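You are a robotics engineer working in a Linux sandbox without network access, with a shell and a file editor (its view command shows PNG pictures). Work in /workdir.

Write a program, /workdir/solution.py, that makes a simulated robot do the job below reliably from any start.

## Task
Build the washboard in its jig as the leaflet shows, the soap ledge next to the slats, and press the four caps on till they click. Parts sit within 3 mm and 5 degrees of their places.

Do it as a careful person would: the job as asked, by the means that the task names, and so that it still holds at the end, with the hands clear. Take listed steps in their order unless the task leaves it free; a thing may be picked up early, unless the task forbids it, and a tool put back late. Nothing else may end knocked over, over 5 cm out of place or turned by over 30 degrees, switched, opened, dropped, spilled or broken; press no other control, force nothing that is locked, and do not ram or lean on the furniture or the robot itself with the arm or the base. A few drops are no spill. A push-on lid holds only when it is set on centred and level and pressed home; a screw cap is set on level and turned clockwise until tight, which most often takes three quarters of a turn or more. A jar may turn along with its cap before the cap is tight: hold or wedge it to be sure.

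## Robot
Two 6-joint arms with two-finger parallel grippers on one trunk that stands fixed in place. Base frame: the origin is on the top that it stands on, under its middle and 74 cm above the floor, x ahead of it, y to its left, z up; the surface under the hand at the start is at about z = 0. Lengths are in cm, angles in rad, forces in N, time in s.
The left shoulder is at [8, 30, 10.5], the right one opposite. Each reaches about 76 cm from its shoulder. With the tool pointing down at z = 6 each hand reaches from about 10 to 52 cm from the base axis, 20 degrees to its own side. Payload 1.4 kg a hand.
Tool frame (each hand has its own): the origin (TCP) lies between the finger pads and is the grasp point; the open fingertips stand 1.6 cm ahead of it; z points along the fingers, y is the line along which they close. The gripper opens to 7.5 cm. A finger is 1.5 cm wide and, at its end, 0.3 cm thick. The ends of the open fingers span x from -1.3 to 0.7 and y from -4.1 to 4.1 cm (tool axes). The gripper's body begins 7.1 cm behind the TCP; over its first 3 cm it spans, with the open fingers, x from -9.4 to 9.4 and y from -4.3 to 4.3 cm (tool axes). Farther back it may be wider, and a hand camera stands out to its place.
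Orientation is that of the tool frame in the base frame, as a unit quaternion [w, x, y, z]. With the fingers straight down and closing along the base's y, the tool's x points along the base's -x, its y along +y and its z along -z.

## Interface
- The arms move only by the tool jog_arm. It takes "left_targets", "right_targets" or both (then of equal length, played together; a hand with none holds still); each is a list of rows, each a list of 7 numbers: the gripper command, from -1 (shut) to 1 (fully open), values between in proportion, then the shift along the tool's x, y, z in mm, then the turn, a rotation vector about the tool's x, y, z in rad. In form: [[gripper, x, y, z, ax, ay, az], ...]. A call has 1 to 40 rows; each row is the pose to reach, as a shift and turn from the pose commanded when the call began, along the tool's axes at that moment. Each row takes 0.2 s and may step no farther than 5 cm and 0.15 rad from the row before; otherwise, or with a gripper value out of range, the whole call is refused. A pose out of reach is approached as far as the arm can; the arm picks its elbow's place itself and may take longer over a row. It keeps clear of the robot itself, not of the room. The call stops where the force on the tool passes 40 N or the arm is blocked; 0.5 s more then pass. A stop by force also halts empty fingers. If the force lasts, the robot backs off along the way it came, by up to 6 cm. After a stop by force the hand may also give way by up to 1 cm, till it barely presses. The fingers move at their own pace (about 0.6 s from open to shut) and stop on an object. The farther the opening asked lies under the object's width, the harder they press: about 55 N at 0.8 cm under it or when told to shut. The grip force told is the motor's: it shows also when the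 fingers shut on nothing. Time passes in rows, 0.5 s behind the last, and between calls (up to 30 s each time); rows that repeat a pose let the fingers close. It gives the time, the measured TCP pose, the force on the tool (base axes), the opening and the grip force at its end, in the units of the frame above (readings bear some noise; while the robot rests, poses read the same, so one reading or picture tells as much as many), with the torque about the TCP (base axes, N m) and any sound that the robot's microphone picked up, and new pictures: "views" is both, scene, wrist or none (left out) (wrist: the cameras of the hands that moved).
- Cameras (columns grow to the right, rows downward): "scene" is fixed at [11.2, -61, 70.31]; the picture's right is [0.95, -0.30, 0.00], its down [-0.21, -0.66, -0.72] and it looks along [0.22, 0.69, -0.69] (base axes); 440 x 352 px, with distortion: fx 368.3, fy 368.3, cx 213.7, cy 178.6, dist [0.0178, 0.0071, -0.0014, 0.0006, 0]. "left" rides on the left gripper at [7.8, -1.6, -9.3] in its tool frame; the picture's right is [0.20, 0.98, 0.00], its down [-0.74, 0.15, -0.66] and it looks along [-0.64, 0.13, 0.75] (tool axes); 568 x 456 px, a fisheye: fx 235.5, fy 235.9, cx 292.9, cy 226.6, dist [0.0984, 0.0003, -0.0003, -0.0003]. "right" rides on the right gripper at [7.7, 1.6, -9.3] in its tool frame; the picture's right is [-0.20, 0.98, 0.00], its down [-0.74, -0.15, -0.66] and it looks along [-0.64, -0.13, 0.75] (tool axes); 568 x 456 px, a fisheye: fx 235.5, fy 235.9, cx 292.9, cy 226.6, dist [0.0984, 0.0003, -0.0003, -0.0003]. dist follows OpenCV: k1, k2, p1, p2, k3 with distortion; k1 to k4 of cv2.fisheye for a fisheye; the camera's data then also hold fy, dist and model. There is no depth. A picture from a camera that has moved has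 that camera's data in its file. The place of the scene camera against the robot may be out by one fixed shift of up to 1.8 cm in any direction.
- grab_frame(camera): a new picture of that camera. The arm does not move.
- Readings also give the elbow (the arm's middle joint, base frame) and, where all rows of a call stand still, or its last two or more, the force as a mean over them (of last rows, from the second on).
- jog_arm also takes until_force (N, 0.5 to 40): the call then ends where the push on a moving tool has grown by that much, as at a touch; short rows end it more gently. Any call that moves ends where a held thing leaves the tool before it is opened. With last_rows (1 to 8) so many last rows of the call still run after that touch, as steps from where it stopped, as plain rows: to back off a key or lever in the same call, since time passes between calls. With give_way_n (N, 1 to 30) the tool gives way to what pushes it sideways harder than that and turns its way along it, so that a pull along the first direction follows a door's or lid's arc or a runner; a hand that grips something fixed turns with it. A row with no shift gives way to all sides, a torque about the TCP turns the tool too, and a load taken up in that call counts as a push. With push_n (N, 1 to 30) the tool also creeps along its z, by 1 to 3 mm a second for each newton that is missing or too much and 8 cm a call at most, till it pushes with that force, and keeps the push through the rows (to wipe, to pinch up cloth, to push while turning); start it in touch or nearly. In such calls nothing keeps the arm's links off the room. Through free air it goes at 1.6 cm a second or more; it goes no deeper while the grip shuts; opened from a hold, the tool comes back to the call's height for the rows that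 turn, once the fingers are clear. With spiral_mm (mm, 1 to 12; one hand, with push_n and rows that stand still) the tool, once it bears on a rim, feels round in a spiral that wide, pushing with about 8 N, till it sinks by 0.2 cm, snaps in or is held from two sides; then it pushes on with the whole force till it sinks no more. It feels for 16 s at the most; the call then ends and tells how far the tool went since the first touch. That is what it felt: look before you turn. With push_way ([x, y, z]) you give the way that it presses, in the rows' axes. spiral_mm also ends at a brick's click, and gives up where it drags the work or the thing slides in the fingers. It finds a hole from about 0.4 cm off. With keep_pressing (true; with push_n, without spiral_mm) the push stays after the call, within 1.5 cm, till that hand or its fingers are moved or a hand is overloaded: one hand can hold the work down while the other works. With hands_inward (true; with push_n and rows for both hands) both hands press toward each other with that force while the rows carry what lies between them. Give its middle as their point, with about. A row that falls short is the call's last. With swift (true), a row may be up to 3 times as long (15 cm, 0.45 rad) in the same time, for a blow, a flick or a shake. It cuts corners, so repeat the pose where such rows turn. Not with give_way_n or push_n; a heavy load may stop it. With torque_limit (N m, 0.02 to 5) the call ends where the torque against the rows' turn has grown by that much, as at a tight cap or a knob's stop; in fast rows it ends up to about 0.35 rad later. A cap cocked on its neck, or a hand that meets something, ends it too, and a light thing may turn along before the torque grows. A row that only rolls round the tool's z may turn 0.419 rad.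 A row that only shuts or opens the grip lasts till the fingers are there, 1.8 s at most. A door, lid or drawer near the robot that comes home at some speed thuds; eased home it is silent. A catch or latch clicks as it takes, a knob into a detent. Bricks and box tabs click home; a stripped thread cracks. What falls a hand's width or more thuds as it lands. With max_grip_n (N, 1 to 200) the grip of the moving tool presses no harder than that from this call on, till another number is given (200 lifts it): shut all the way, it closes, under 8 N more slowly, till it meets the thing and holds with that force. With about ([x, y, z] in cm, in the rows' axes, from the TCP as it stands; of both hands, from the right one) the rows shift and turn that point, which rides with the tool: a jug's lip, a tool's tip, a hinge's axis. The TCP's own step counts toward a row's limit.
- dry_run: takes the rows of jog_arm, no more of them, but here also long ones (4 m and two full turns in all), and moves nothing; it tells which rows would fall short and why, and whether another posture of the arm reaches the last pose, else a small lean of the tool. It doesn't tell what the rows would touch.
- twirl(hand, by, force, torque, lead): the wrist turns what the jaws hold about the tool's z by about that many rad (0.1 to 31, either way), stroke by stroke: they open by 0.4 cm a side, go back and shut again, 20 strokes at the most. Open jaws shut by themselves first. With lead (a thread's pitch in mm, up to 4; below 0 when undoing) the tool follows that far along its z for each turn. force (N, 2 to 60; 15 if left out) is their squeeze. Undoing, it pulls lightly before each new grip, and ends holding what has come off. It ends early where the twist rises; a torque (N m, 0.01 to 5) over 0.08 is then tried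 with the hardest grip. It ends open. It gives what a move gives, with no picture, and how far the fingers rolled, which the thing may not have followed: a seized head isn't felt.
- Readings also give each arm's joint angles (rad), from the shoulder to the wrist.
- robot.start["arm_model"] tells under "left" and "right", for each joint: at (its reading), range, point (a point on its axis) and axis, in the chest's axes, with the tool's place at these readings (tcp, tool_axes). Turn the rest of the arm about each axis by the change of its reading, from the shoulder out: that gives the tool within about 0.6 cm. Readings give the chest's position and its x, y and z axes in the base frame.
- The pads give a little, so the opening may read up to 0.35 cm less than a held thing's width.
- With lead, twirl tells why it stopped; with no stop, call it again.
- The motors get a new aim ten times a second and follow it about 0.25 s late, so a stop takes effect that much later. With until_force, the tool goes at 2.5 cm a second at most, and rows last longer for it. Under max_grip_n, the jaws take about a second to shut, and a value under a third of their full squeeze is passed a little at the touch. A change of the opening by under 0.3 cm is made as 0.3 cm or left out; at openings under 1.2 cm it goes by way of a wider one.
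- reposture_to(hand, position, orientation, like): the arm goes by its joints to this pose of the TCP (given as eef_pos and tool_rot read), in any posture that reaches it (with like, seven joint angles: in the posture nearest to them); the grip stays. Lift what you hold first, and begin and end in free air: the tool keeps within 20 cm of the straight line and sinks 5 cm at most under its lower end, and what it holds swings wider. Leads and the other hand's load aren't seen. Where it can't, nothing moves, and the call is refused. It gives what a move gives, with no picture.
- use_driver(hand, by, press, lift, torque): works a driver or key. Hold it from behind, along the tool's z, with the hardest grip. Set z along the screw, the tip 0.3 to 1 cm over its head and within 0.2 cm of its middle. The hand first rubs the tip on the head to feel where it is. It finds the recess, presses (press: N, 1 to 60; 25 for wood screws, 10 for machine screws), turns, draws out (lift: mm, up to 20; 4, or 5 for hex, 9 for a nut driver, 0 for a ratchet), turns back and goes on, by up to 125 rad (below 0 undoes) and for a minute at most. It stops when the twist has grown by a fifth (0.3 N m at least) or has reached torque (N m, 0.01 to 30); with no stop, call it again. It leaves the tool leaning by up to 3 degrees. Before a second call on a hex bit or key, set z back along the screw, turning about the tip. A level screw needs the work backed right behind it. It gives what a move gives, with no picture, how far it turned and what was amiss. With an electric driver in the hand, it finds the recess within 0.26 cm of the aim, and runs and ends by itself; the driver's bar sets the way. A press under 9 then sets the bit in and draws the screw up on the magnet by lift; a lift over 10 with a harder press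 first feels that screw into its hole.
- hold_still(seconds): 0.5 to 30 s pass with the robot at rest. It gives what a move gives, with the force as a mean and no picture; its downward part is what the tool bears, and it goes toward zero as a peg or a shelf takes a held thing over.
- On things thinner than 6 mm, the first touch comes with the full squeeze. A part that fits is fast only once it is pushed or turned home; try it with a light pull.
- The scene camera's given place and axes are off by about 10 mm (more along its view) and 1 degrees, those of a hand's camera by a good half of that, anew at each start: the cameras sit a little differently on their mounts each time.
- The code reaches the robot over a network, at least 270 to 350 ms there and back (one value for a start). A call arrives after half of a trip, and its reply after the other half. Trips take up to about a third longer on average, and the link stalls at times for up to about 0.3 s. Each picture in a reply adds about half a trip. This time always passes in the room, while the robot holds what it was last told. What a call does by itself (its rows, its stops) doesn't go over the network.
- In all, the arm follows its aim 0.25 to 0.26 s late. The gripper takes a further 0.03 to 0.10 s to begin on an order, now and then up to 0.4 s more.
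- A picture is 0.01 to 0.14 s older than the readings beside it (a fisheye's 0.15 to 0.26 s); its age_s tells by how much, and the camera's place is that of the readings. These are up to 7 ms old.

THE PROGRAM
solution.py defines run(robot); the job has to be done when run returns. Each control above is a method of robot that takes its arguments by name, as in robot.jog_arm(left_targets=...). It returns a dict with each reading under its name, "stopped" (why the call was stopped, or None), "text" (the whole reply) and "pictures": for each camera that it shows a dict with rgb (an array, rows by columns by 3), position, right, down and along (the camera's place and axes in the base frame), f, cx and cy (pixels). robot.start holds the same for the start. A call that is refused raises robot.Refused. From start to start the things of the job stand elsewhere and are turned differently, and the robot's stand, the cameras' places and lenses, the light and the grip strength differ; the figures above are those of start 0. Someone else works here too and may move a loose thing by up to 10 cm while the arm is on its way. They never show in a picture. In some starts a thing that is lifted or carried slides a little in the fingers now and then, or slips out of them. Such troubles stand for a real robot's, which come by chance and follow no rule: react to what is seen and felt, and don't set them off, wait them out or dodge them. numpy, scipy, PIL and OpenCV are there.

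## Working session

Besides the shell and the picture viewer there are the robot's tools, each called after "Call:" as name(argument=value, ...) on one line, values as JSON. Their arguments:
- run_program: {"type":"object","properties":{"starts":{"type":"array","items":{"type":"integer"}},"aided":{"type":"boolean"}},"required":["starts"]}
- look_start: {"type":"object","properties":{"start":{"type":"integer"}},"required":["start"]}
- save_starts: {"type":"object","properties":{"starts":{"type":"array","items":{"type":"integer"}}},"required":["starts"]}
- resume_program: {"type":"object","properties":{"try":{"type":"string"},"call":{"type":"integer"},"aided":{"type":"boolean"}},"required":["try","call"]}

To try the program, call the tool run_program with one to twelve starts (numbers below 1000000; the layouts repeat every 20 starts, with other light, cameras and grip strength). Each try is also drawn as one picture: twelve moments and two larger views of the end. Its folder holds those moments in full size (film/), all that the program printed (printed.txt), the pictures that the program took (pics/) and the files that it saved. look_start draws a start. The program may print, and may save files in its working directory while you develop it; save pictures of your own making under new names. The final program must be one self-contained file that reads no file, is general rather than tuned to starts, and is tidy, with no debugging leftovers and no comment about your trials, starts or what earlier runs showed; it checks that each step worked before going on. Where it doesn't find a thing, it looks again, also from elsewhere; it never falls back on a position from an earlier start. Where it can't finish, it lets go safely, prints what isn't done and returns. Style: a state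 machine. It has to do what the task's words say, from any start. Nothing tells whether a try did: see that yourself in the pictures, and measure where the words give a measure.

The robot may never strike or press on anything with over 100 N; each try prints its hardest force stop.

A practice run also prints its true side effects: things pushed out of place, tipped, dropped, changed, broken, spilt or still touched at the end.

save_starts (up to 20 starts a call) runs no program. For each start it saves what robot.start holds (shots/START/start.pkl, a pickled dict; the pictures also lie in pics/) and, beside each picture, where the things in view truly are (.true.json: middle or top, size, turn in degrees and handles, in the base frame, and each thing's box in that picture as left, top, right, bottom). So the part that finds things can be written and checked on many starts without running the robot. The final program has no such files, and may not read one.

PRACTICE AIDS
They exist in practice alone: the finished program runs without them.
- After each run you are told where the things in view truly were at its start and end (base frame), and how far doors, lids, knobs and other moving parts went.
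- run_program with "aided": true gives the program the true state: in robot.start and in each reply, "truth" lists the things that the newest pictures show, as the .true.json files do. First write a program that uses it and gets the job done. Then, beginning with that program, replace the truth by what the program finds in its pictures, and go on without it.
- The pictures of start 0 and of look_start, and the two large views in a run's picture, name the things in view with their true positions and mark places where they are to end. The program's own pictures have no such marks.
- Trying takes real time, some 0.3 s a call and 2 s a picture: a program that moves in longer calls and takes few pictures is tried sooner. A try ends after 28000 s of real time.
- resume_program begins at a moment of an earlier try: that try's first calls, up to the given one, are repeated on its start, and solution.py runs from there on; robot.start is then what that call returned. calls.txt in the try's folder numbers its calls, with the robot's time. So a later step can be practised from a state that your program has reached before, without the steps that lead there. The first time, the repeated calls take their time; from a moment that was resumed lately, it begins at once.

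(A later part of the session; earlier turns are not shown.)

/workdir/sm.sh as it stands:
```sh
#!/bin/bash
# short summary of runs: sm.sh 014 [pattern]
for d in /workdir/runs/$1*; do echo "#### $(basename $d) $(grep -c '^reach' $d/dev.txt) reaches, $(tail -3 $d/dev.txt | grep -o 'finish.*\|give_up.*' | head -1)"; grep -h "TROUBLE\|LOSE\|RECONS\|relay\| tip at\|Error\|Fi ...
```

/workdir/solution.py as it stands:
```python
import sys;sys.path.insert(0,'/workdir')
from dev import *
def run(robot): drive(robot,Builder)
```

```bash
cd /workdir; ls; cat build.sh; wc -l src/*.py; W=140 ./sm.sh 034 30
```

```text
__pycache__
a1.py
a2.py
a3.py
a4.py
ba.py
ba0.pkl
ba1.pkl
ba2.pkl
ba2.py
ba3.py
ba3_1.5.pkl
ba3_2.0.pkl
ba4.py
bag.pkl
bag.py
build.sh
ch.py
ci.py
crop.py
dev.py
devlib.py
devtail.py
dv.py
e1.py
e2.py
e3.py
e4.py
ed.py
fe.py
fg.py
fh.py
geo.py
ja.py
ja2.py
jj.py
kf.py
kg.py
kin.py
kk.py
kk2.py
lag.py
lg.sh
lo.sh
lw.py
mk.sh
mont.py
ov.py
pf.py
pics
pr.py
q1.py
rp.py
rq.py
rr.py
rs.sh
runs
set1.pkl
shots
sm.sh
solution.py
src
src_v1
src_v2
src_v3
src_v4
st.py
start0
t1.py
t10.py
t11.py
t12.py
t13.py
t14.py
t15.py
t2.py
t3.py
t4.py
t5.py
t6.py
t7.py
t8.py
t9.py
v
viewlib.py
vis.py
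wb.py
x0.py
x1.py
x2.py
x3.py
x4.py
z1.py
z2.py
z3.py
zo.py
zz.py
#!/bin/bash
# wb.py: the program as a module; solution.py: the program itself, or the given dev script
cd /workdir; cat src/p[0-9].py > wb.py; cat ${1:-wb.py} > solution.py
  261 src/p1.py
  193 src/p2.py
   88 src/p3.py
  182 src/p4.py
  511 src/p5.py
  239 src/p6.py
  413 src/p7.py
 1887 total
#### 034_start43 15 reaches, finish 381 cpu 150
1 RECONSIDER name board [ 50.2 -25.5 1.6 1.8 -0. -90.8] n320 s0.76
1 == the far left cap right relay at [ 29. -36.7 1.4 -0.1 0.1 -0.8] cost 0.9 grip [ 0.1 0. 1.2 -0. 0. -0. ] t 753.3
1 TROUBLE The washboard is built.
#### 034_start46 14 reaches, finish 384 cpu 158
1 RECONSIDER name board [ 44.7 -25.5 1.5 3.8 0.4 -90.6] n318 s0.73
1 LOSE slat [ 25.6 -2.2 2.5 0.2 0.2 -90.7] n93 s0.56
1 TROUBLE slat 5, check: the part does not sit
1 TROUBLE The washboard is built.
#### 034_start47 15 reaches, finish 407 cpu 163
1 == the right strip left relay at [35.6 16.3 1.6 0.5 0. -1. ] cost 0.5 grip [-4.1 -0. 1.9 -0. -8. -0. ] t 635.8
1 TROUBLE The washboard is built.
#### 034_start48 15 reaches, finish 385 cpu 154
1 == the far left cap right relay at [ 26.4 -39.2 1.5 -0. -0. 0.9] cost 1.0 grip [ 0.1 -0.1 1.2 -0. 0. -45. ] t 772.3
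1 TROUBLE The washboard is built.
#### 034_start49 17 reaches, finish 430 cpu 174
1 == the right strip left relay at [30.7 35. 1.5 -0.1 0.1 1.8] cost 4.3 grip [ 5.4 0. 1.9 -0. 10. -0. ] t 629.6
1 == the far left cap right relay at [ 23.9 -31.9 1.5 -0.3 0. 0.3] cost 1.2 grip [ 0.1 0. 1.2 0. 0. 30. ] t 874.0
1 LOSE cap [ 16.1 -7. 0.6 0.3 0.1 -14.8] n31 s0.20
1 TROUBLE the far left cap, reach: the part is not where it was
1 TROUBLE The washboard is built.
#### 034_start50 15 reaches, finish 382 cpu 158
1 == the left stile right relay at [ 25.7 13.4 1.3 -0.1 5.2 -178.8] cost 1.3 grip [ 5.9 -0. 1.9 0. -8. 180. ] t 148.7
1 TROUBLE The washboard is built.
#### 034_start52 16 reaches, finish 455 cpu 182
1 RECONSIDER name board [ 50.3 -19.6 1.7 1.3 -0.2 -90.1] n295 s0.74
1 TROUBLE the name board, lower: the part does not go in
1 == the far left cap right relay at [ 28. -32.7 1.5 -0. -0. 0.1] cost 0.9 grip [ 0.1 -0. 1.2 0. -0. -30. ] t 989.6
1 TROUBLE The washboard is built.
#### 034_start55 16 reaches, finish 428 cpu 171
1 RECONSIDER name board [ 51. -19.1 1.7 0.4 0.1 -89.2] n305 s0.71
1 TROUBLE the right strip, align: something is in the way
1 == the far left cap right relay at [ 28.7 -32. 1.5 -0. 0. 0.1] cost 0.9 grip [ 0.1 0. 1.2 0. 0. 15. ] t 893.9
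1 TROUBLE The washboard is built.
#### 034_start57 19 reaches, finish 502 cpu 184
1 == the far left cap right relay at [ 27.1 -32.9 1.5 -0. -0. -95.2] cost 0.9 grip [ 0. 0.1 1.2 0. 0. 60. ] t 769.0
1 == the near right cap right tip at [ 42.7 -37.7 0.7 179.9 -0.2 0.1] cost 3.4 grip [ -0.8 0.2 -1. -179.8 44.8 -14.7] t 1089.2
1 TROUBLE the near right cap, align: something is in the way
1 == the near right cap right tip at [ 43. -37.6 0.7 180. -0.8 0.3] cost 4.4 grip [ -0.8 0.2 -1. -179.7 44.3 -14.5] t 1167.7
1 TROUBLE the near right cap, align: something is in the way
1 == the near right cap right tip at [ 43.3 -37.7 0.7 179. 4. 0.4] cost 5.6 grip [ -0.9 0.2 -0.9 -180. 49.1 -14.5] t 1252.9
1 LOSE cap [ 45.5 -37.6 2.9 80.9 73.8 -8.2] n27 s0.52
1 == the near right cap right tip at [ 45.3 -37.4 1. -11.2 90. -100. ] cost 1.4 grip [ -1.2 -0. 0.4 -0. -75. 0. ] t 1328.0
1 LOSE cap [ 44.6 -33.9 1.9 -0.4 31. -60.5] n58 s0.57
1 TROUBLE The washboard is built.
#### 034_start58 16 reaches, finish 420 cpu 171
1 RECONSIDER name board [ 40.5 -20.4 1.6 1.7 0.1 -90.2] n309 s0.77
1 == the right strip left relay at [28.1 37.7 1.5 0.1 0.1 1.3] cost 2.8 grip [-3.6 0. 1.9 0. 10. -0. ] t 734.6
1 RECONSIDER strip [28.6 27.2 1.4 0.9 -0. 1.6] n130 s0.83
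1 == the near right cap right relay at [ 18. -33. 1.5 -0.2 0.2 -0.5] cost 2.5 grip [ 0.3 0.3 1.3 0. 10. 45. ] t 1156.4
1 TROUBLE The washboard is built.
#### 034_start64 16 reaches, finish 393 cpu 169
1 TROUBLE the right stile, carry: stopped in row 4 (right hand): the held thing left the tool
1 LOSE stile [23.1 1.6 6.3 -1. -5.7 0.8] n259 s0.64
1 TROUBLE slat 4, carry: stopped in row 12 (right hand): the held thing left the tool
1 LOSE slat [ 26.7 -23.7 6.4 -0.5 -0.3 -91.1] n104 s0.67
1 RECONSIDER strip [33.5 9.1 1.6 -0.4 0. 2. ] n230 s0.76
1 TROUBLE The washboard is built.
#### 034_start84 14 reaches, finish 364 cpu 148
1 RECONSIDER name board [ 44.8 -35.1 1.6 3.4 0.3 -90.1] n341 s0.69
1 RECONSIDER slat [ 34.1 -35.1 1.6 0.1 0.1 -90.7] n196 s0.74
1 TROUBLE The washboard is built.
```

```bash
cd /workdir; cat src/p1.py src/p2.py
```

```text
"""Builds the washboard in its jig, guided by the hand cameras.

Every part has a solid model. The models' edges are matched to each picture, and a Kalman filter keeps
the places of the parts together with the errors of the arms' readings. A state machine takes the parts
in the leaflet's order: find, grip, carry, seat, let go, check.

Lengths are in cm and angles in rad. A pose is a 4 x 4 matrix. A twist is a shift and a rotation vector
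in a pose's own axes. The x axis of a long part runs along it, and its origin is on its underside.
"""
import functools
import itertools
from types import SimpleNamespace

import cv2
import numpy as np
from scipy.fft import irfft2, rfft2
from scipy.ndimage import gaussian_filter1d
from scipy.optimize import linprog
from scipy.spatial import ConvexHull
from scipy.spatial.transform import Rotation

DEG = np.pi / 180


# ---------------------------------------------------------------- poses

def step(twist):
    """The pose, or stack of poses, that a twist leads to."""
    twist = np.asarray(twist, float)
    out = np.zeros(twist.shape[:-1] + (4, 4))
    turns = Rotation.from_rotvec(twist[..., 3:].reshape(-1, 3).copy()).as_matrix()
    out[..., :3, :3] = turns.reshape(twist.shape[:-1] + (3, 3))
    out[..., :3, 3] = twist[..., :3]
    out[..., 3, 3] = 1
    return out


def pose(x=0., y=0., z=0., roll=0., pitch=0., yaw=0.):
    """The pose of a shift and a rotation vector; arrays give a stack of poses."""
    return step(np.stack(np.broadcast_arrays(x, y, z, roll, pitch, yaw), -1))


def framed(position, rotation):
    return step(np.r_[position, rotation.as_rotvec()])


def inv(frame):
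    return np.linalg.inv(frame)


def diff(first, second):
    """The twist that leads from the first pose to the second."""
    between = inv(first) @ second
    turns = Rotation.from_matrix(between[..., :3, :3].reshape(-1, 3, 3)).as_rotvec()
    return np.concatenate([between[..., :3, 3], turns.reshape(between.shape[:-2] + (3,))], -1)


def apply(frame, points):
    return np.asarray(points, float) @ frame[..., :3, :3].swapaxes(-1, -2) + frame[..., None, :3, 3]


def adjoint(frame):
    """The matrix that takes a twist from the frame's own axes to those it is given in."""
    turn = frame[:3, :3]
    return np.block([[turn, np.cross(frame[:3, 3], turn.T).T], [np.zeros((3, 3)), turn]])


def heading(frame):
    """The angle of the frame about the vertical, told by its y axis."""
    return np.arctan2(-frame[..., 0, 1], frame[..., 1, 1])


def course(frame):
    """The angle of the frame about the vertical, told by its x axis, so that it holds for a rolled part."""
    return np.arctan2(frame[1, 0], frame[0, 0])


def wrap(angle):
    return (angle + np.pi) % (2 * np.pi) - np.pi


def level_axes(frame):
    """The matrix that takes a twist to the frame's own axes from level ones of the same course."""
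    return adjoint(inv(frame) @ pose(*frame[:3, 3], yaw=course(frame)))


def raised(frame, height):
    return pose(z=height) @ frame


def drawn_up(tool, distance):
    """The tool's pose when it is drawn up in the plane of its pads."""
    way = np.eye(3)[2] - tool[2, 1] * tool[:3, 1]
    return pose(*distance * way / np.linalg.norm(way)) @ tool


def grid(*values):
    """All combinations of the values, one array for each argument."""
    return [column.ravel() for column in np.meshgrid(*values, indexing='ij')]


DOWN = pose(pitch=np.pi)
HALF_TURN = pose(yaw=np.pi)


# ---------------------------------------------------------------- solid models

PAINTS = dict(table=(150, 136, 104), wood=(150, 131, 96), blue=(46, 67, 88), teal=(66, 126, 121),
              mint=(70, 140, 134), plate=(82, 66, 60), yellow=(172, 149, 46), brass=(150, 118, 36),
              white=(195, 196, 188), black=(42, 44, 44), hole=(8, 16, 16))
PAINT = {name: number for number, name in enumerate(PAINTS)}


def tone(rgb):
    return np.log(np.maximum(rgb, 0) + 12)


COLOURS = np.array(list(PAINTS.values()), float)
TONES = tone(COLOURS)


def box(xs, ys, zs):
    return np.array(list(itertools.product(xs, ys, zs)), float)


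def both(size):
    return -size, size


def lathe(x, y, profile, sides=12):
    """A round piece about the vertical through (x, y), from (radius, height) pairs."""
    angle = np.arange(sides) * 2 * np.pi / sides
    rim = np.c_[np.cos(angle), np.sin(angle), np.zeros(sides)] * 2 / (1 + np.cos(np.pi / sides))
    return np.vstack([rim * radius + (x, y, z) for radius, z in profile])


def bar(xs, ys, zs, radius):
    """A box whose upright and upper edges are rounded."""
    points = []
    for (x, sx), (y, sy) in itertools.product(zip(xs, (-1, 1)), zip(ys, (-1, 1))):
        core = np.array([x - sx * radius, y - sy * radius, zs[1] - radius])
        for around, up in zip(*grid(np.linspace(0, np.pi / 2, 4), np.linspace(0, np.pi / 2, 4))):
            way = np.array([sx * np.cos(around) * np.cos(up), sy * np.sin(around) * np.cos(up), np.sin(up)])
            points.append(core + radius * way)
            if up == 0:
                points.append([*points[-1][:2], zs[0]])
    return np.unique(np.round(points, 9), axis=0)


class Shape:
    """Convex pieces, each given as (corners, paint, weight of its edges), with points along their edges."""

    def __init__(self, pieces):
        self.pieces, rows = [], []
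        for corners, paint, weight in pieces:
            hull = ConvexHull(corners)
            _, first, face = np.unique(hull.equations.round(5) + 0., axis=0, return_index=True, return_inverse=True)
            planes = hull.equations[first]
            self.pieces.append((planes, PAINT[paint], corners.min(0), corners.max(0)))
            for (a, m), b in np.ndenumerate(hull.neighbors):
                if face[a] < face[b]:
                    start, end = corners[np.delete(hull.simplices[a], m)]
                    length = np.linalg.norm(end - start)
                    count = max(1, round(length / 0.12))
                    same = np.r_[(end - start) / length, planes[face[a], :3], planes[face[b], :3],
                                 length / count, weight]
                    rows.append(np.c_[np.linspace(start, end, 2 * count + 1)[1::2], np.tile(same, (count, 1))])
        rows = np.vstack(rows)
        self.points, self.tangent, self.normal_a, self.normal_b = np.split(rows[:, :12], 4, axis=1)
        self.length, self.weight = rows[:, 12], rows[:, 13]
        self.sharp = (self.normal_a * self.normal_b).sum(1) < 0.75
        self.low = np.min([piece[2] for piece in self.pieces], 0)
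        self.high = np.max([piece[3] for piece in self.pieces], 0)
        self.middle = np.average(self.points, 0, self.length) * (0, 0, 1)
        self.outline = self.points[np.unique((self.points / 0.6).round(), axis=0, return_index=True)[1]]

    def distance(self, points, limit):
        """About how far the points, in the shape's axes, lie outside it, up to the limit."""
        out = np.full(len(points), float(limit))
        near = np.flatnonzero(((points > self.low - limit) & (points < self.high + limit)).all(1))
        for planes, _, low, high in self.pieces:
            close = near[((points[near] > low - limit) & (points[near] < high + limit)).all(1)]
            out[close] = np.minimum(out[close], (points[close] @ planes[:, :3].T + planes[:, 3]).max(1))
        return out


STILE_Y = 7.3
STUD_X = (-10.4, 12.8)
SLAT_X = (4.3, 1.3, -1.7, -4.7, -7.7)
NAME_X = 8.75
WALL_Y = 55
PLATE_TOP, NOTCH_FLOOR, STILE_TOP, STRIP_TOP, STUD_TOP = 1.8, 2.6, 3.4, 4.3, 5.1
KEEL = 5.9
CAP_RADIUS, CAP_HALF = 0.9, 0.75


def build_shapes():
    jig = [(box(both(15.25), both(10.47), (0, 1.7)), 'plate', 1)]
    for end, y in itertools.product((-1, 1), both(STILE_Y)):
        jig.append((box((end * 14.07, end * 14.8), (y - 1.98, y + 1.98), (1.7, 2.55)), 'yellow', 1))
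        jig += [(box((end * 11.64, end * 14.07), (y + side * 1.26, y + side * 1.98), (1.7, 2.55)), 'yellow', 1)
                for side in (-1, 1)]
    blocks = [(-14, -9.06), (11.52, 14)] + [(x + 1.345, x + 1.655) for x in SLAT_X]
    stile = [(box(both(14), both(1.2), (0, 0.63)), 'wood', 1)]
    stile += [(box(xs, both(1.2), (0.63, 1.48)), 'wood', 1) for xs in blocks]
    for x in STUD_X:
        stile.append((lathe(x, 0, [(0.385, 1.48), (0.385, 2.3), (0.26, 2.42)]), 'brass', 1))
        stile.append((lathe(x, 0, [(0.26, 2.42), (0.26, 3.13), (0.16, 3.25)]), 'brass', 1))
    strip = [(box(both(12.8), both(1.2), (0, 0.85)), 'teal', 1)]
    strip += [(lathe(x, 0, [(0.45, 0.848), (0.45, 0.852)], 16), 'hole', 1) for x in both(11.6)]
    slat = [(box(both(8.5), both(1.3), (0, 0.71)), 'wood', 1),
            (bar(both(5.94), both(0.59), (0.71, 2.09), 0.46), 'wood', 0.5),
            (box(both(KEEL), both(0.59), (-0.5, 0)), 'wood', 1)]
    name = [(box(both(8.5), both(2.7), (0, 0.71)), 'wood', 1),
            (bar(both(5.93), (-2.53, -1.45), (0.71, 2.05), 0.36), 'wood', 0.5),
            (box(both(KEEL), (-2.53, -1.45), (-0.5, 0)), 'wood', 0),
            (box(both(5.89), (-1.06, 2.55), (0.71, 0.714)), 'mint', 1)]
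    dome = [(CAP_RADIUS, -CAP_HALF), (CAP_RADIUS, 0.45), (0.63, 0.603), (0.315, 0.713)]
    cap = [(lathe(0, 0, dome, 20), 'white', 1), (lathe(0, 0, [(0.3, -0.752), (0.3, -0.748)]), 'black', 1)]
    stile_board = [(box(both(15), both(10.5), (0, 0.63)), 'blue', 1)]
    stile_board += [(box((x - 0.48, x + 0.48), both(10), (0.63, 1.48)), 'wood', 0.4) for x in both(9.03)]
    slat_board = [(box(both(15), both(12), (0, 0.65)), 'blue', 1)]
    slat_board += [(box((-14.3, 15.05), (y - 0.47, y + 0.47), (0.65, 1.5)), 'wood', 0.4) for y in (-4.3, 10.3)]
    slat_board += [(lathe(x, -9.8, [(0.18, 0.65), (0.18, 1.1)], 8), 'wood', 0) for x in (-11, -6, -1, 4)]
    pieces = {'jig': jig, 'stile board': stile_board, 'slat board': slat_board, 'stile': stile,
              'name board': name, 'slat': slat, 'strip': strip, 'cap': cap}
    return {kind: Shape(parts) for kind, parts in pieces.items()}


def finger_shape(side):
    """A finger in the tool's axes, with its pad at y = 0."""
    levels = [box((0.7, far), (side * inner, side * outer), [z]) for z, far, inner, outer in
              ((1.6, -0.51, 0, 0.26), (-1.09, -2.84, 0.07, 0.74), (-4.7, -6.1, 0.31, 2.24), (-6.1, -6.1, 0.31, 2.5))]
    return Shape([(np.vstack(levels[i:i + 2]), 'black', weight) for i, weight in enumerate((1, 1, 0))])


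SHAPES = build_shapes()
SURROUNDINGS = Shape([(np.vstack([box((16.3, 50), both(30), [0]), box((34, 50), both(30), [30])]), 'white', 0),
                      (box(both(50), (WALL_Y, WALL_Y + 5), (0, 50)), 'white', 0),
                      (box(both(50), (-90, -50), (0, 6)), 'white', 0)])
FINGERS = {side: finger_shape(side) for side in (-1, 1)}
PALM = Shape([(box((-5.5, 1.0), both(4.6), (-9, -5.9)), 'black', 0),
              (box((-5, 0.9), both(6.2), (-6.9, -5.9)), 'black', 0),
              (box(both(3), both(3), (-16, -9)), 'black', 0)])
HAND_BACK = np.c_[tuple(grid(np.linspace(-9.4, 9.4, 13), np.linspace(-4.3, 4.3, 7), [-7.1]))]
HAND_CORNERS = np.r_[box((-5.5, 1), both(4.6), (-9, -5.9)), box([7.8], both(1.6), [-9.3])]
FINGER_TIP = 1.6
FULL_OPENING = 7.5


def hand_points(opening):
    """Points on the outside of the hand, in the tool's axes."""
    return np.vstack([FINGERS[side].outline + (0, side * opening / 2, 0) for side in (-1, 1)] + [HAND_BACK])


def clearance(items, frames, points, limit):
    """How far the points, carried by each of the frames, stay from the table and the items, up to the limit."""
    points = apply(frames, points)
    flat = points.reshape(-1, 3)
    distances = [shape.distance(apply(inv(frame), flat), limit) for shape, frame in items]
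    return np.min(distances + [np.minimum(flat[:, 2], limit)], 0).reshape(points.shape[:-1]).min(-1)


# ---------------------------------------------------------------- pictures

CLUTTER = 0.12
SAMPLES_PER_CLUE = 6.
PROFILE_STEP = 0.5
FINE_REACH, WIDE_REACH = 4, 30


class Lens:
    """A fisheye lens."""

    def __init__(self, picture):
        self.focal = np.array([picture['f'], picture['fy']])
        self.centre = np.array([picture['cx'], picture['cy']])
        self.size = np.array(picture['rgb'].shape[1::-1])
        self.terms = np.r_[np.array(picture['dist'], float)[::-1], 1]
        self.angles = np.linspace(0, 1.7, 2000)
        self.radii = self.bend(self.angles)

    def bend(self, angle):
        return angle * np.polyval(self.terms, angle * angle)

    def project(self, points):
        across = np.hypot(points[..., 0], points[..., 1]) + 1e-12
        radius = self.bend(np.arctan2(across, points[..., 2]))
        return points[..., :2] * (radius / across)[..., None] * self.focal + self.centre

    def rays(self, pixels):
        flat = (pixels - self.centre) / self.focal
        radius = np.hypot(flat[..., 0], flat[..., 1]) + 1e-12
        angle = np.interp(radius, self.radii, self.angles)
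        return np.concatenate([flat * (np.sin(angle) / radius)[..., None], np.cos(angle)[..., None]], -1)

    def shows(self, pixels, margin=4):
        inside = ((pixels > margin) & (pixels < self.size - 1 - margin)).all(-1)
        return inside & (np.linalg.norm(pixels - self.centre, axis=-1) < 280 - margin)


def sample(image, pixels):
    columns, rows = (pixels[..., i].astype(np.float32) for i in (0, 1))
    return cv2.remap(image, columns, rows, cv2.INTER_CUBIC, borderMode=cv2.BORDER_REPLICATE)


def paint_odds(tones):
    """For each paint, how likely it is that a tone shows it, in light or shade."""
    miss = tones[..., None, :] - TONES
    light = miss.mean(-1)
    likely = np.exp(-0.5 * (3 * miss.var(-1) / 0.12 ** 2 + (light / np.where(light < 0, 0.5, 0.35)) ** 2))
    return likely / (likely.sum(-1, keepdims=True) + 0.01)


def balanced(rgb):
    """The picture without its colour cast, which is told by the paints that come nearest to its colours."""
    tones, tint = tone(rgb[::8, ::8].reshape(-1, 3).astype(float)), np.zeros(3)
    for _ in range(5):
        odds = paint_odds(tones - tint)
        tint = (odds.sum(1) @ tones - odds.sum(0) @ TONES) / (odds.sum() + 1)
        tint -= tint.mean()
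    return (rgb * np.exp(-tint)).astype(np.float32)


def crosses(origin, reciprocal, low, high):
    """Which rays from the origin pass through the box."""
    a, b = (low - origin) * reciprocal, (high - origin) * reciprocal
    leave = np.maximum(a, b).min(1)
    return (np.minimum(a, b).max(1) <= leave) & (leave > 0)


def cast(rays, items, table):
    """Depth, item number, paint and normal of what each ray from the origin meets. Items are (shape, pose)."""
    up = table[:3, 2]
    depth = np.minimum(table[:3, 3] @ up / np.minimum(rays @ up, -1e-3), 1e4)
    who, paint, normal = np.full(len(rays), -1), np.full(len(rays), PAINT['table']), np.tile(up, (len(rays), 1))
    for number, (shape, frame) in enumerate(items):
        turn = frame[:3, :3]
        origin, ways = -turn.T @ frame[:3, 3], rays @ turn + 1e-12
        near = np.flatnonzero(crosses(origin, 1 / ways, shape.low, shape.high))
        ways, reciprocal = ways[near], 1 / ways[near]
        for planes, colour, low, high in shape.pieces if len(near) else ():
            close = np.flatnonzero(crosses(origin, reciprocal, low, high))
            slope = ways[close] @ planes[:, :3].T
            meet = -(planes[:, :3] @ origin + planes[:, 3]) / slope
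            enter = np.where(slope < 0, meet, -1e9)
            face, enter, leave = enter.argmax(1), enter.max(1), np.where(slope > 0, meet, 1e9).min(1)
            hit = (enter > 0) & (enter < leave) & (enter < depth[near[close]])
            at = near[close[hit]]
            depth[at], who[at], paint[at], normal[at] = enter[hit], number, colour, planes[face[hit], :3] @ turn.T
    return depth, who, paint, normal


def edge_points(lens, shape, frame, spacing):
    """Rows of point, pixel, normal in the picture and weight along the edges that face the camera."""
    towards = inv(frame)[:3, 3] - shape.points
    a, b = (shape.normal_a * towards).sum(1) > 0, (shape.normal_b * towards).sum(1) > 0
    index = np.flatnonzero(((a != b) | (a & b & shape.sharp)) & (shape.weight > 0))
    points = apply(frame, shape.points[index])
    pixels = lens.project(points)
    along = (lens.project(points + 0.01 * shape.tangent[index] @ frame[:3, :3].T) - pixels) / 0.01
    scale = np.linalg.norm(along, axis=1) + 1e-9
    spaced = np.diff(np.floor(np.cumsum(np.minimum(scale * shape.length[index] / spacing, 1))), prepend=0) > 0
    rows = np.c_[points, pixels, -along[:, 1] / scale, along[:, 0] / scale, shape.weight[index]]
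    return rows[spaced & lens.shows(pixels) & (points[:, 2] > 0.5)]


def visible_edges(lens, items, table, wanted, spacing):
    """Samples of the wanted items' edges that the picture should show, with the change of tone across each."""
    found = [edge_points(lens, *items[number], spacing) for number in wanted]
    item, rows = np.repeat(wanted, [len(rows) for rows in found]), np.vstack(found)
    points, pixels, normals = rows[:, :3], rows[:, 3:5], rows[:, 5:7]
    rays = lens.rays(pixels + np.array([-1.6, 1.6, -0.3, 0.3])[:, None, None] * normals)
    depth, who, paint, facing = (values.reshape(4, len(rows), *values.shape[1:])
                                 for values in cast(rays.reshape(-1, 3), items, table))
    distance, spots = np.linalg.norm(points, axis=1), rays * depth[..., None]

    def one_face(a, b):
        level = np.abs(((spots[a] - spots[b]) * facing[a]).sum(1)) < 0.08
        return (paint[a] == paint[b]) & ((facing[a] * facing[b]).sum(1) > 0.8) & level

    def one_side(a, b):
        close = np.abs(depth[a] - depth[b]) < 0.06 * distance
        return one_face(a, b) | ((who[a] == who[b]) & (paint[a] == paint[b]) & close & (paint[0] != paint[1]))

    keep = (depth[2:] > 0.99 * distance - np.where(who[2:] == item, 0.3, 0.05)).all(0)
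    keep &= ~one_face(0, 1) & ~one_face(2, 3) & one_side(0, 2) & one_side(1, 3)
    behind = depth[:2] > 1.01 * distance + 0.25
    upward = np.clip(facing[:2] @ table[:3, 2], -0.3, 1)
    light = (0.42 + 0.58 * upward) * np.where(behind, 0.5 + 0.32 * upward[::-1], 1)
    tones = tone(COLOURS[paint[:2]] * light[..., None])
    change = tones[1] - tones[0]
    weight = rows[:, 7] * np.clip(np.linalg.norm(change, axis=1) / 0.5, 0.3, 1)
    doubt = np.where(((who[:2] < 0) & (depth[:2] > distance + 5)).any(0), 3., 1.)
    slope = np.stack([((lens.project(points + nudge) - pixels) * normals).sum(1) / 1e-3
                      for nudge in np.eye(3) * 1e-3], 1)
    return SimpleNamespace(item=item[keep], point=points[keep], pixel=pixels[keep], normal=normals[keep],
                           weight=weight[keep], slope=slope[keep], change=change[keep], doubt=doubt[keep])


def edge_candidates(image, edges, reach):
    """Where, within reach along each sample's normal, the picture has a fitting edge, and how well it fits."""
    offsets = np.arange(-reach - 3, reach + 3.01, PROFILE_STEP)
    line = edges.pixel[:, None] + offsets[:, None] * edges.normal[:, None]
    tangent = edges.normal[:, None, ::-1] * (1, -1)
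    profile = sum(sample(image, line + k * tangent) for k in (-1, 0, 1)) / 3
    steep = np.linalg.norm(gaussian_filter1d(profile, 0.7 / PROFILE_STEP, axis=1, order=1)[:, 6:-6], axis=2)
    tones = tone(gaussian_filter1d(profile, 0.7 / PROFILE_STEP, axis=1))
    change, expected = tones[:, 10:-2] - tones[:, 2:-10], 0.9 * edges.change[:, None]
    miss = (change - expected) / edges.doubt[:, None, None]
    tolerance = 0.05 + 0.5 * expected.std(2) + 0.1 * np.abs(change.mean(2))
    match = np.exp(-0.5 * (miss.var(2) / tolerance ** 2 + (miss.mean(2) / 0.55) ** 2))
    size = (change ** 2).sum(2)
    crest = (steep[:, 1:-1] > steep[:, :-2]) & (steep[:, 1:-1] >= steep[:, 2:])
    quality = np.where(crest, (match * size / (size + 0.04))[:, 1:-1], 0)
    best, row = np.argsort(-quality, 1)[:, :6 if reach > 8 else 3], np.arange(len(quality))[:, None]
    a, b, c = (steep[row, best + k] for k in range(3))
    fine = np.clip(0.5 * (a - c) / np.minimum(a - 2 * b + c, -1e-9), -1, 1)
    return -reach + PROFILE_STEP * (best + 1 + fine), quality[row, best]


def twist_rows(edges, chosen, frame):
    """How the chosen samples move along their normals with a twist of the frame that carries them."""
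    slope, turn = edges.slope[chosen], frame[:3, :3]
    return np.c_[slope @ turn, np.cross(edges.point[chosen] - frame[:3, 3], slope) @ turn]


def anneal(rows, weight, offsets, quality, mean, root, guess, reach):
    """Fits a state to edge candidates, from many beginnings and with an ever narrower kernel.

    The state's prior has the given mean and the covariance root @ root.T; rows @ state are the samples'
    offsets. Returns the new mean and root, and how well each sample is met.
    """
    spread = rows @ root
    size, modes = np.linalg.eigh(spread.T @ spread / len(rows))
    strong = np.flatnonzero(size > 1e-5)[-14 if reach > FINE_REACH else 0:]
    size, modes = np.sqrt(size[strong]), modes[:, strong]
    spread, offsets = spread @ modes, offsets - (rows @ mean)[:, None]
    unit = np.eye(len(size))
    first = np.linalg.solve(spread.T @ spread + unit, spread.T @ (rows @ (guess - mean)))
    beginnings = np.random.default_rng(0).normal(size=(min(48, int(reach ** 2) // 6), len(size)))
    tries = first + np.r_[np.zeros((1, len(size))), beginnings * np.minimum(1, reach / 5 / size)]
    for width in np.geomspace(0.4 * reach, max(0.7, reach / 14), 8):
        pull = quality * np.exp(-0.5 * ((offsets - (tries @ spread.T)[..., None]) / width) ** 2)
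        total = pull.sum(2)
        trust = weight * total / (total + CLUTTER) / (SAMPLES_PER_CLUE * width ** 2)
        aim = (pull * offsets).sum(2) / (total + 1e-12)
        information = (spread.T * trust[:, None]) @ spread + unit
        tries = np.linalg.solve(information, ((trust * aim) @ spread)[..., None])[..., 0]
    total = (quality * np.exp(-0.5 * ((offsets - (tries @ spread.T)[..., None]) / width) ** 2)).sum(2)
    best = np.argmax(np.log1p(total / CLUTTER) @ weight / SAMPLES_PER_CLUE - 0.5 * (tries ** 2).sum(1))
    shrink = np.linalg.cholesky(np.linalg.inv(information[best])) - unit
    return (mean + root @ (modes @ tries[best]), root + root @ modes @ shrink @ modes.T,
            total[best] / (total[best] + CLUTTER))
```

```bash
cd /workdir; cat src/p3.py src/p4.py
```

```text
# ---------------------------------------------------------------- the arms' kinematics

JOINTS = [0, 1, 3, 4, 5, 6]
ELBOW_STRAIGHT, ELBOW_BEND, JOINT_MARGIN = 0.25, (0.4, 2.6), 0.06
FOOT_RADIUS, FOOT_HEIGHT = 7, 18
WOBBLE = np.r_[[0.15] * 3, [0.006] * 3]
ARM_ERRORS = np.r_[[0.01] * 6, [0.3] * 3, [0.008] * 3, [0.008] * 4, [0.3] * 3, [0.04] * 3, WOBBLE]


class Chain:
    """Forward and inverse kinematics of one arm, for stacks of joint angles or poses."""

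    def __init__(self, model, chest):
        self.home, self.limits = np.array(model['at'])[JOINTS], np.array(model['range'])[JOINTS]
        self.limits[2] = ELBOW_BEND
        self.points, axes = np.array(model['point'])[JOINTS] + chest, np.array(model['axis'])[JOINTS]
        self.axes = axes / np.linalg.norm(axes, axis=1)[:, None]
        self.tool = framed(np.array(model['tcp']) + chest, Rotation.from_matrix(np.array(model['tool_axes']).T))
        self.roll_sense = np.sign(self.axes[5] @ self.tool[:3, 2])
        self.screws = np.zeros((6, 4, 4))
        self.screws[:, :3, :3] = np.cross(np.eye(3), self.axes[:, None])
        self.screws[:, :3, 3] = np.cross(self.points, self.axes)

    def forward(self, angles):
        """The tool's poses, their Jacobians in the tool's axes, and a point on each joint's axis."""
        frame, axes, points = np.tile(np.eye(4), (len(angles), 1, 1)), [], []
        for screw, axis, point, angle in zip(self.screws, self.axes, self.points, (angles - self.home).T):
            axes.append(frame[:, :3, :3] @ axis)
            points.append(frame[:, :3, :3] @ point + frame[:, :3, 3])
            angle = angle[:, None, None]
            frame = frame @ (np.eye(4) + np.sin(angle) * screw + (1 - np.cos(angle)) * (screw @ screw))
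        frame, axes, points = frame @ self.tool, np.stack(axes, 1), np.stack(points, 1)
        columns = [np.cross(axes, frame[:, None, :3, 3] - points) @ frame[:, :3, :3], axes @ frame[:, :3, :3]]
        return frame, np.concatenate(columns, 2).swapaxes(1, 2), points

    def approach(self, poses, turn_weight, low=-np.inf, high=np.inf):
        """The joint angles within the bounds that come closest to the poses, and how far they miss them."""
        wrist = (poses @ inv(self.tool) @ np.r_[self.points[5], 1])[:, :2] - self.points[0, :2]
        bearing = np.arctan2(wrist[:, 1], wrist[:, 0])
        angles = np.tile([0, 0.5, 1.2, 1.2, np.pi / 2, 0], (len(poses), 1))
        angles[:, 0] = bearing * self.axes[0, 2]
        angles[:, 5] = wrap(bearing - heading(poses)) * self.roll_sense
        scale, busy, miss = np.repeat([1, turn_weight], 3), np.arange(len(poses)), np.zeros(len(poses))
        for _ in range(14):
            now = angles[busy]
            frame, jacobian, _ = self.forward(now)
            error, jacobian = diff(frame, poses[busy]) * scale, jacobian * scale[:, None]
            miss[busy] = np.abs(error).max(1)
            for _ in range(3):
                back = jacobian.swapaxes(1, 2)
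                change = np.linalg.solve(back @ jacobian + 0.1 * np.eye(6), back @ error[..., None])[..., 0]
                barred = ((now <= low) & (change < -1e-9)) | ((now >= high) & (change > 1e-9))
                if not barred.any():
                    break
                jacobian = jacobian * ~(barred & (barred.cumsum(1) == 1))[:, None]
            angles[busy] = np.clip(now + change / np.maximum(1, np.abs(change).max(1, keepdims=True) / 0.5), low, high)
            busy = busy[miss[busy] > 1e-3]
            if not len(busy):
                break
        angles[:, 5] = wrap(angles[:, 5])
        return angles, miss

    def solve(self, poses):
        """Joint angles for the poses, and their slack from the limits and the arms' feet (below 0 if out of reach).

        The elbow's slack counts half, as a nearly straight elbow has little reach left.
        """
        poses = poses.reshape(-1, 4, 4)
        angles, miss = self.approach(poses, 20)
        slack = np.minimum((angles - self.limits[:, 0]) * (1, 1, 0.5, 1, 1, 1), self.limits[:, 1] - angles).min(1)
        apart = np.abs(apply(poses, HAND_CORNERS)) - (*np.abs(self.points[0, :2]), FOOT_HEIGHT)
        apart[..., 2] = np.maximum(apart[..., 2], 0)
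        slack = np.minimum(slack, (np.linalg.norm(apart, axis=2).min(1) - FOOT_RADIUS) / 15)
        return angles, np.where(miss < 0.01, slack, -1)

    def nearest(self, poses):
        """Joint angles for the poses, kept off their limits. The tool rather leans than leaves its place."""
        return self.approach(poses, 4, *(self.limits + (JOINT_MARGIN, -JOINT_MARGIN)).T)[0]

    def error_basis(self, frame):
        """How each of the arm's errors twists the tool: joint zeros, mounting, sag, the hand's seat, wobble."""
        _, (jacobian,), (points,) = self.forward(self.solve(frame)[0])
        tip, axes = frame[:3, 3], frame[:3, :3] @ jacobian[3:]
        loads = ((points[2] + 2 * points[3] + tip) / 4, (2 * points[3] + tip) / 3, (points[3] + tip) / 2, tip)
        sag = [jacobian[:, j] * np.cross(axes[:, j], load - points[j])[2] / 20 for j, load in enumerate(loads, 1)]
        return np.c_[jacobian, adjoint(inv(frame) @ pose(*self.points[0])), np.array(sag).T, np.eye(6), np.eye(6)]


# ---------------------------------------------------------------- moving an arm

ROW_SHIFT, ROW_TURN = 3.0, 0.11
DITHER = np.array([6, 13, 13, 11, 10, 12]) * 1e-3
STIFFNESS = np.array([80, 80, 80, 10, 10, 10]) * 100.
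MOST_LAG = np.repeat([0.5, 0.015], 3)
SNAP = 'snap'


class Trouble(Exception):
    """A step did not go as planned."""


def camera_pose(picture):
    return framed(picture['position'], Rotation.from_matrix(np.c_[picture['right'], picture['down'], picture['along']]))


def between(start, end, shares, turn=None):
    """Poses on the straight way between two poses, turning about the vertical by the given angle."""
    turn = wrap(heading(end) - heading(start)) if turn is None else turn
    first, last = np.eye(4), np.eye(4)
    first[:3, :3], last[:3, :3] = start[:3, :3], end[:3, :3]
    rest = diff(first, pose(yaw=-turn) @ last)
    poses = pose(yaw=shares * turn) @ first @ step(shares[:, None] * rest)
    poses[:, :3, 3] = start[:3, 3] + shares[:, None] * (end - start)[:3, 3]
    return poses


class Arm:
    """One arm: its readings, the pose last commanded, and the estimate of where its hand truly is."""

    def __init__(self, robot, name, first_slot):
        self.robot, self.name, self.heard, self.load, self.mishaps = robot, name, '', None, []
        self.chain = Chain(robot.start['arm_model'][name], np.array(robot.start['chest position']))
        self.take(robot.start)
        self.lens = Lens(robot.start['pictures'][name])
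        self.eye = self.stated_eye = inv(self.read) @ camera_pose(robot.start['pictures'][name])
        self.command = self.last_look = self.read
        self.lag, self.opening, self.errors = np.eye(4), FULL_OPENING, np.zeros(len(ARM_ERRORS))
        self.error_slot = first_slot + np.arange(len(ARM_ERRORS))
        self.eye_slot = first_slot + len(ARM_ERRORS) + np.arange(6)

    def take(self, reply):
        w, x, y, z = reply[self.name + '_tool_rot']
        self.read = framed(reply[self.name + '_eef_pos'], Rotation.from_quat([x, y, z, w]))
        self.width, self.elbow = reply[self.name + '_width'], reply[self.name + '_joint angles'][3]
        self.heard += reply.get('heard') or ''

    def memory(self, read):
        """How much of the wobble seen in the last picture still holds at this reading."""
        moved = np.linalg.norm(diff(self.last_look, read) * (1, 1, 1, 20, 20, 20))
        return 1.0 if moved < 0.02 else 0.96 * np.exp(-moved / 30)

    def error(self, read):
        basis = self.chain.error_basis(read)
        basis[:, -6:] *= self.memory(read)
        return step(basis @ self.errors)

    @property
    def tool(self):
        return self.read @ self.error(self.read)

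    @property
    def give(self):
        """The twist by which the command must lead the soft arm for each N with which it presses straight down."""
        jacobian = self.chain.forward(self.chain.solve(self.read)[0])[1][0]
        return jacobian / STIFFNESS @ jacobian[:3].T @ -self.read[2, :3]

    def aim(self, tool):
        """The command that brings the tool to the true pose."""
        return tool @ inv(self.error(tool @ inv(self.error(tool)))) @ inv(self.lag)

    def holds(self, body):
        return -0.4 < self.width - body.width < 0.25

    def play(self, poses):
        """Commands the poses, one to a row."""
        while len(poses):
            twists = diff(self.command, poses[:40])
            count = max(1, int(np.cumprod(np.linalg.norm(twists[:, 3:], axis=1) < 1.6).sum()))
            grip = 2 * self.opening / FULL_OPENING - 1
            rows = [[float(grip), *(twist * (10, 10, 10, 1, 1, 1)).tolist()] for twist in twists[:count]]
            reply = self.robot.jog_arm(**{self.name + '_targets': rows})
            self.take(reply)
            if reply['stopped']:
                self.command = self.read @ inv(self.lag)
                raise Trouble(reply['stopped'])
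            self.command, poses = poses[count - 1], poses[count:]
            if self.load and not self.holds(self.load):
                raise Trouble('the part has left the fingers')

    def line(self, start, end, pace=1.0):
        """Rows from one pose to another that start and end gently: straight if the arm can, else by its joints."""
        chain, samples = self.chain, np.linspace(0, 1, 21)
        first, last = chain.nearest(np.array([start, end]))
        swing = (last - first)[0] * chain.axes[0, 2] - (last - first)[5] * chain.roll_sense
        turn = swing + wrap(heading(end) - heading(start) - swing)
        straight = chain.solve(between(start, end, samples, turn))[1].min() > JOINT_MARGIN

        def path(shares):
            if straight:
                return between(start, end, shares, turn)
            return chain.forward(first + shares[:, None] * (last - first))[0]

        poses = path(samples)
        strides = np.linalg.norm(diff(poses[:-1], poses[1:]).reshape(-1, 2, 3), axis=2) / (ROW_SHIFT, ROW_TURN)
        speed = np.convolve(np.ones(int(len(strides) * strides.max() / pace) + 2), np.ones(3))[:-1]
        return path(np.cumsum(speed) / speed.sum())

    def shortfall(self, poses):
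        """How far the arm would at worst stay from the poses."""
        poses = np.array(poses)
        misses = diff(self.chain.forward(self.chain.nearest(poses))[0], poses)
        return np.linalg.norm(misses * np.repeat([1, 10], 3), axis=1).max()

    def slack(self, tools):
        """How far the joints stay from their limits with the tool at each of the true poses."""
        return self.chain.solve(tools @ inv(self.lag @ self.error(self.read)))[1]

    def way(self, stops, pace=1.0):
        """Rows that take the tool through the true poses."""
        aims = [self.command] + [self.aim(stop) for stop in stops]
        if self.shortfall(aims[1:]) > 7:
            raise Trouble('the place is out of reach')
        return np.concatenate([self.line(start, end, pace) for start, end in zip(aims, aims[1:])])

    def shaken(self, poses, strength):
        """The poses, kept within reach, with the joints rocked to and fro, which frees them of their friction."""
        rock = (strength * (-1.) ** np.arange(len(poses)))[:, None] * DITHER
        return self.chain.forward(self.chain.nearest(poses) + rock)[0]

    def move(self, *stops, pace=1.0, settle=False):
        """Moves through free air. With settle, the arm is shaken to rest on the last pose."""
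        rows = self.way(stops, pace)
        strength = np.r_[np.linspace(1.1, 0.35, 10 if settle else 0), 0, 0]
        self.play(np.r_[rows, self.shaken(np.tile(rows[-1], (len(strength), 1, 1)), strength)])
        if settle:
            rest = diff(self.command @ self.lag, self.read)
            if np.linalg.norm(rest[:3]) > 1.2:
                raise Trouble('something is in the way')
            self.lag = step(np.clip(diff(np.eye(4), self.lag) + rest / 2, -MOST_LAG, MOST_LAG))

    def bend_elbow(self):
        """Brings an elbow that was pushed past straight back to its usual side, drawing the hand up and in."""
        target = pose(*0.2 * (self.chain.points[0] - self.read[:3, 3])[:2], 5) @ self.read
        x, y, z, w = Rotation.from_matrix(target[:3, :3]).as_quat().tolist()
        like = np.insert(self.chain.nearest(target[None])[0], 2, 0).tolist()
        self.take(self.robot.reposture_to(hand=self.name, position=target[:3, 3].tolist(), orientation=[w, x, y, z],
                                          like=like))
        self.command = target

    def grip(self, opening):
        self.opening = opening
        self.play(np.tile(self.command, (3, 1, 1)))

    def picture(self):
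        reply = self.robot.grab_frame(camera=self.name)
        picture = reply['pictures'][self.name]
        self.heard += reply.get('heard') or ''
        self.read = camera_pose(picture) @ inv(self.stated_eye)
        return SimpleNamespace(arm=self, image=balanced(picture['rgb']), read=self.read, width=self.width,
                               basis=self.chain.error_basis(self.read))

    def sees(self, tools, points):
        """Which of the points the camera shows past the open fingers, for each pose of the tool."""
        local = apply(inv(tools @ self.eye), points)
        pixels = self.lens.project(local)
        columns, rows = (np.clip(pixels[..., i] / 4, 0, self.lens.size[i] // 4 - 1).astype(int) for i in (0, 1))
        return self.lens.shows(pixels, 12) & self.free_view[rows, columns]

    def free_view(self):
        rows, columns = np.indices(self.lens.size[::-1] // 4)
        rays = self.lens.rays(4. * np.c_[columns.ravel(), rows.ravel()])
        hand = [(shape, inv(self.eye) @ frame) for shape, frame in hand_items(FULL_OPENING)]
        return (cast(rays, hand, pose(z=-1e3))[1] < 0).reshape(rows.shape)


def hand_items(width):
    return [(FINGERS[side], pose(y=side * width / 2)) for side in (-1, 1)] + [(PALM, np.eye(4))]
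```

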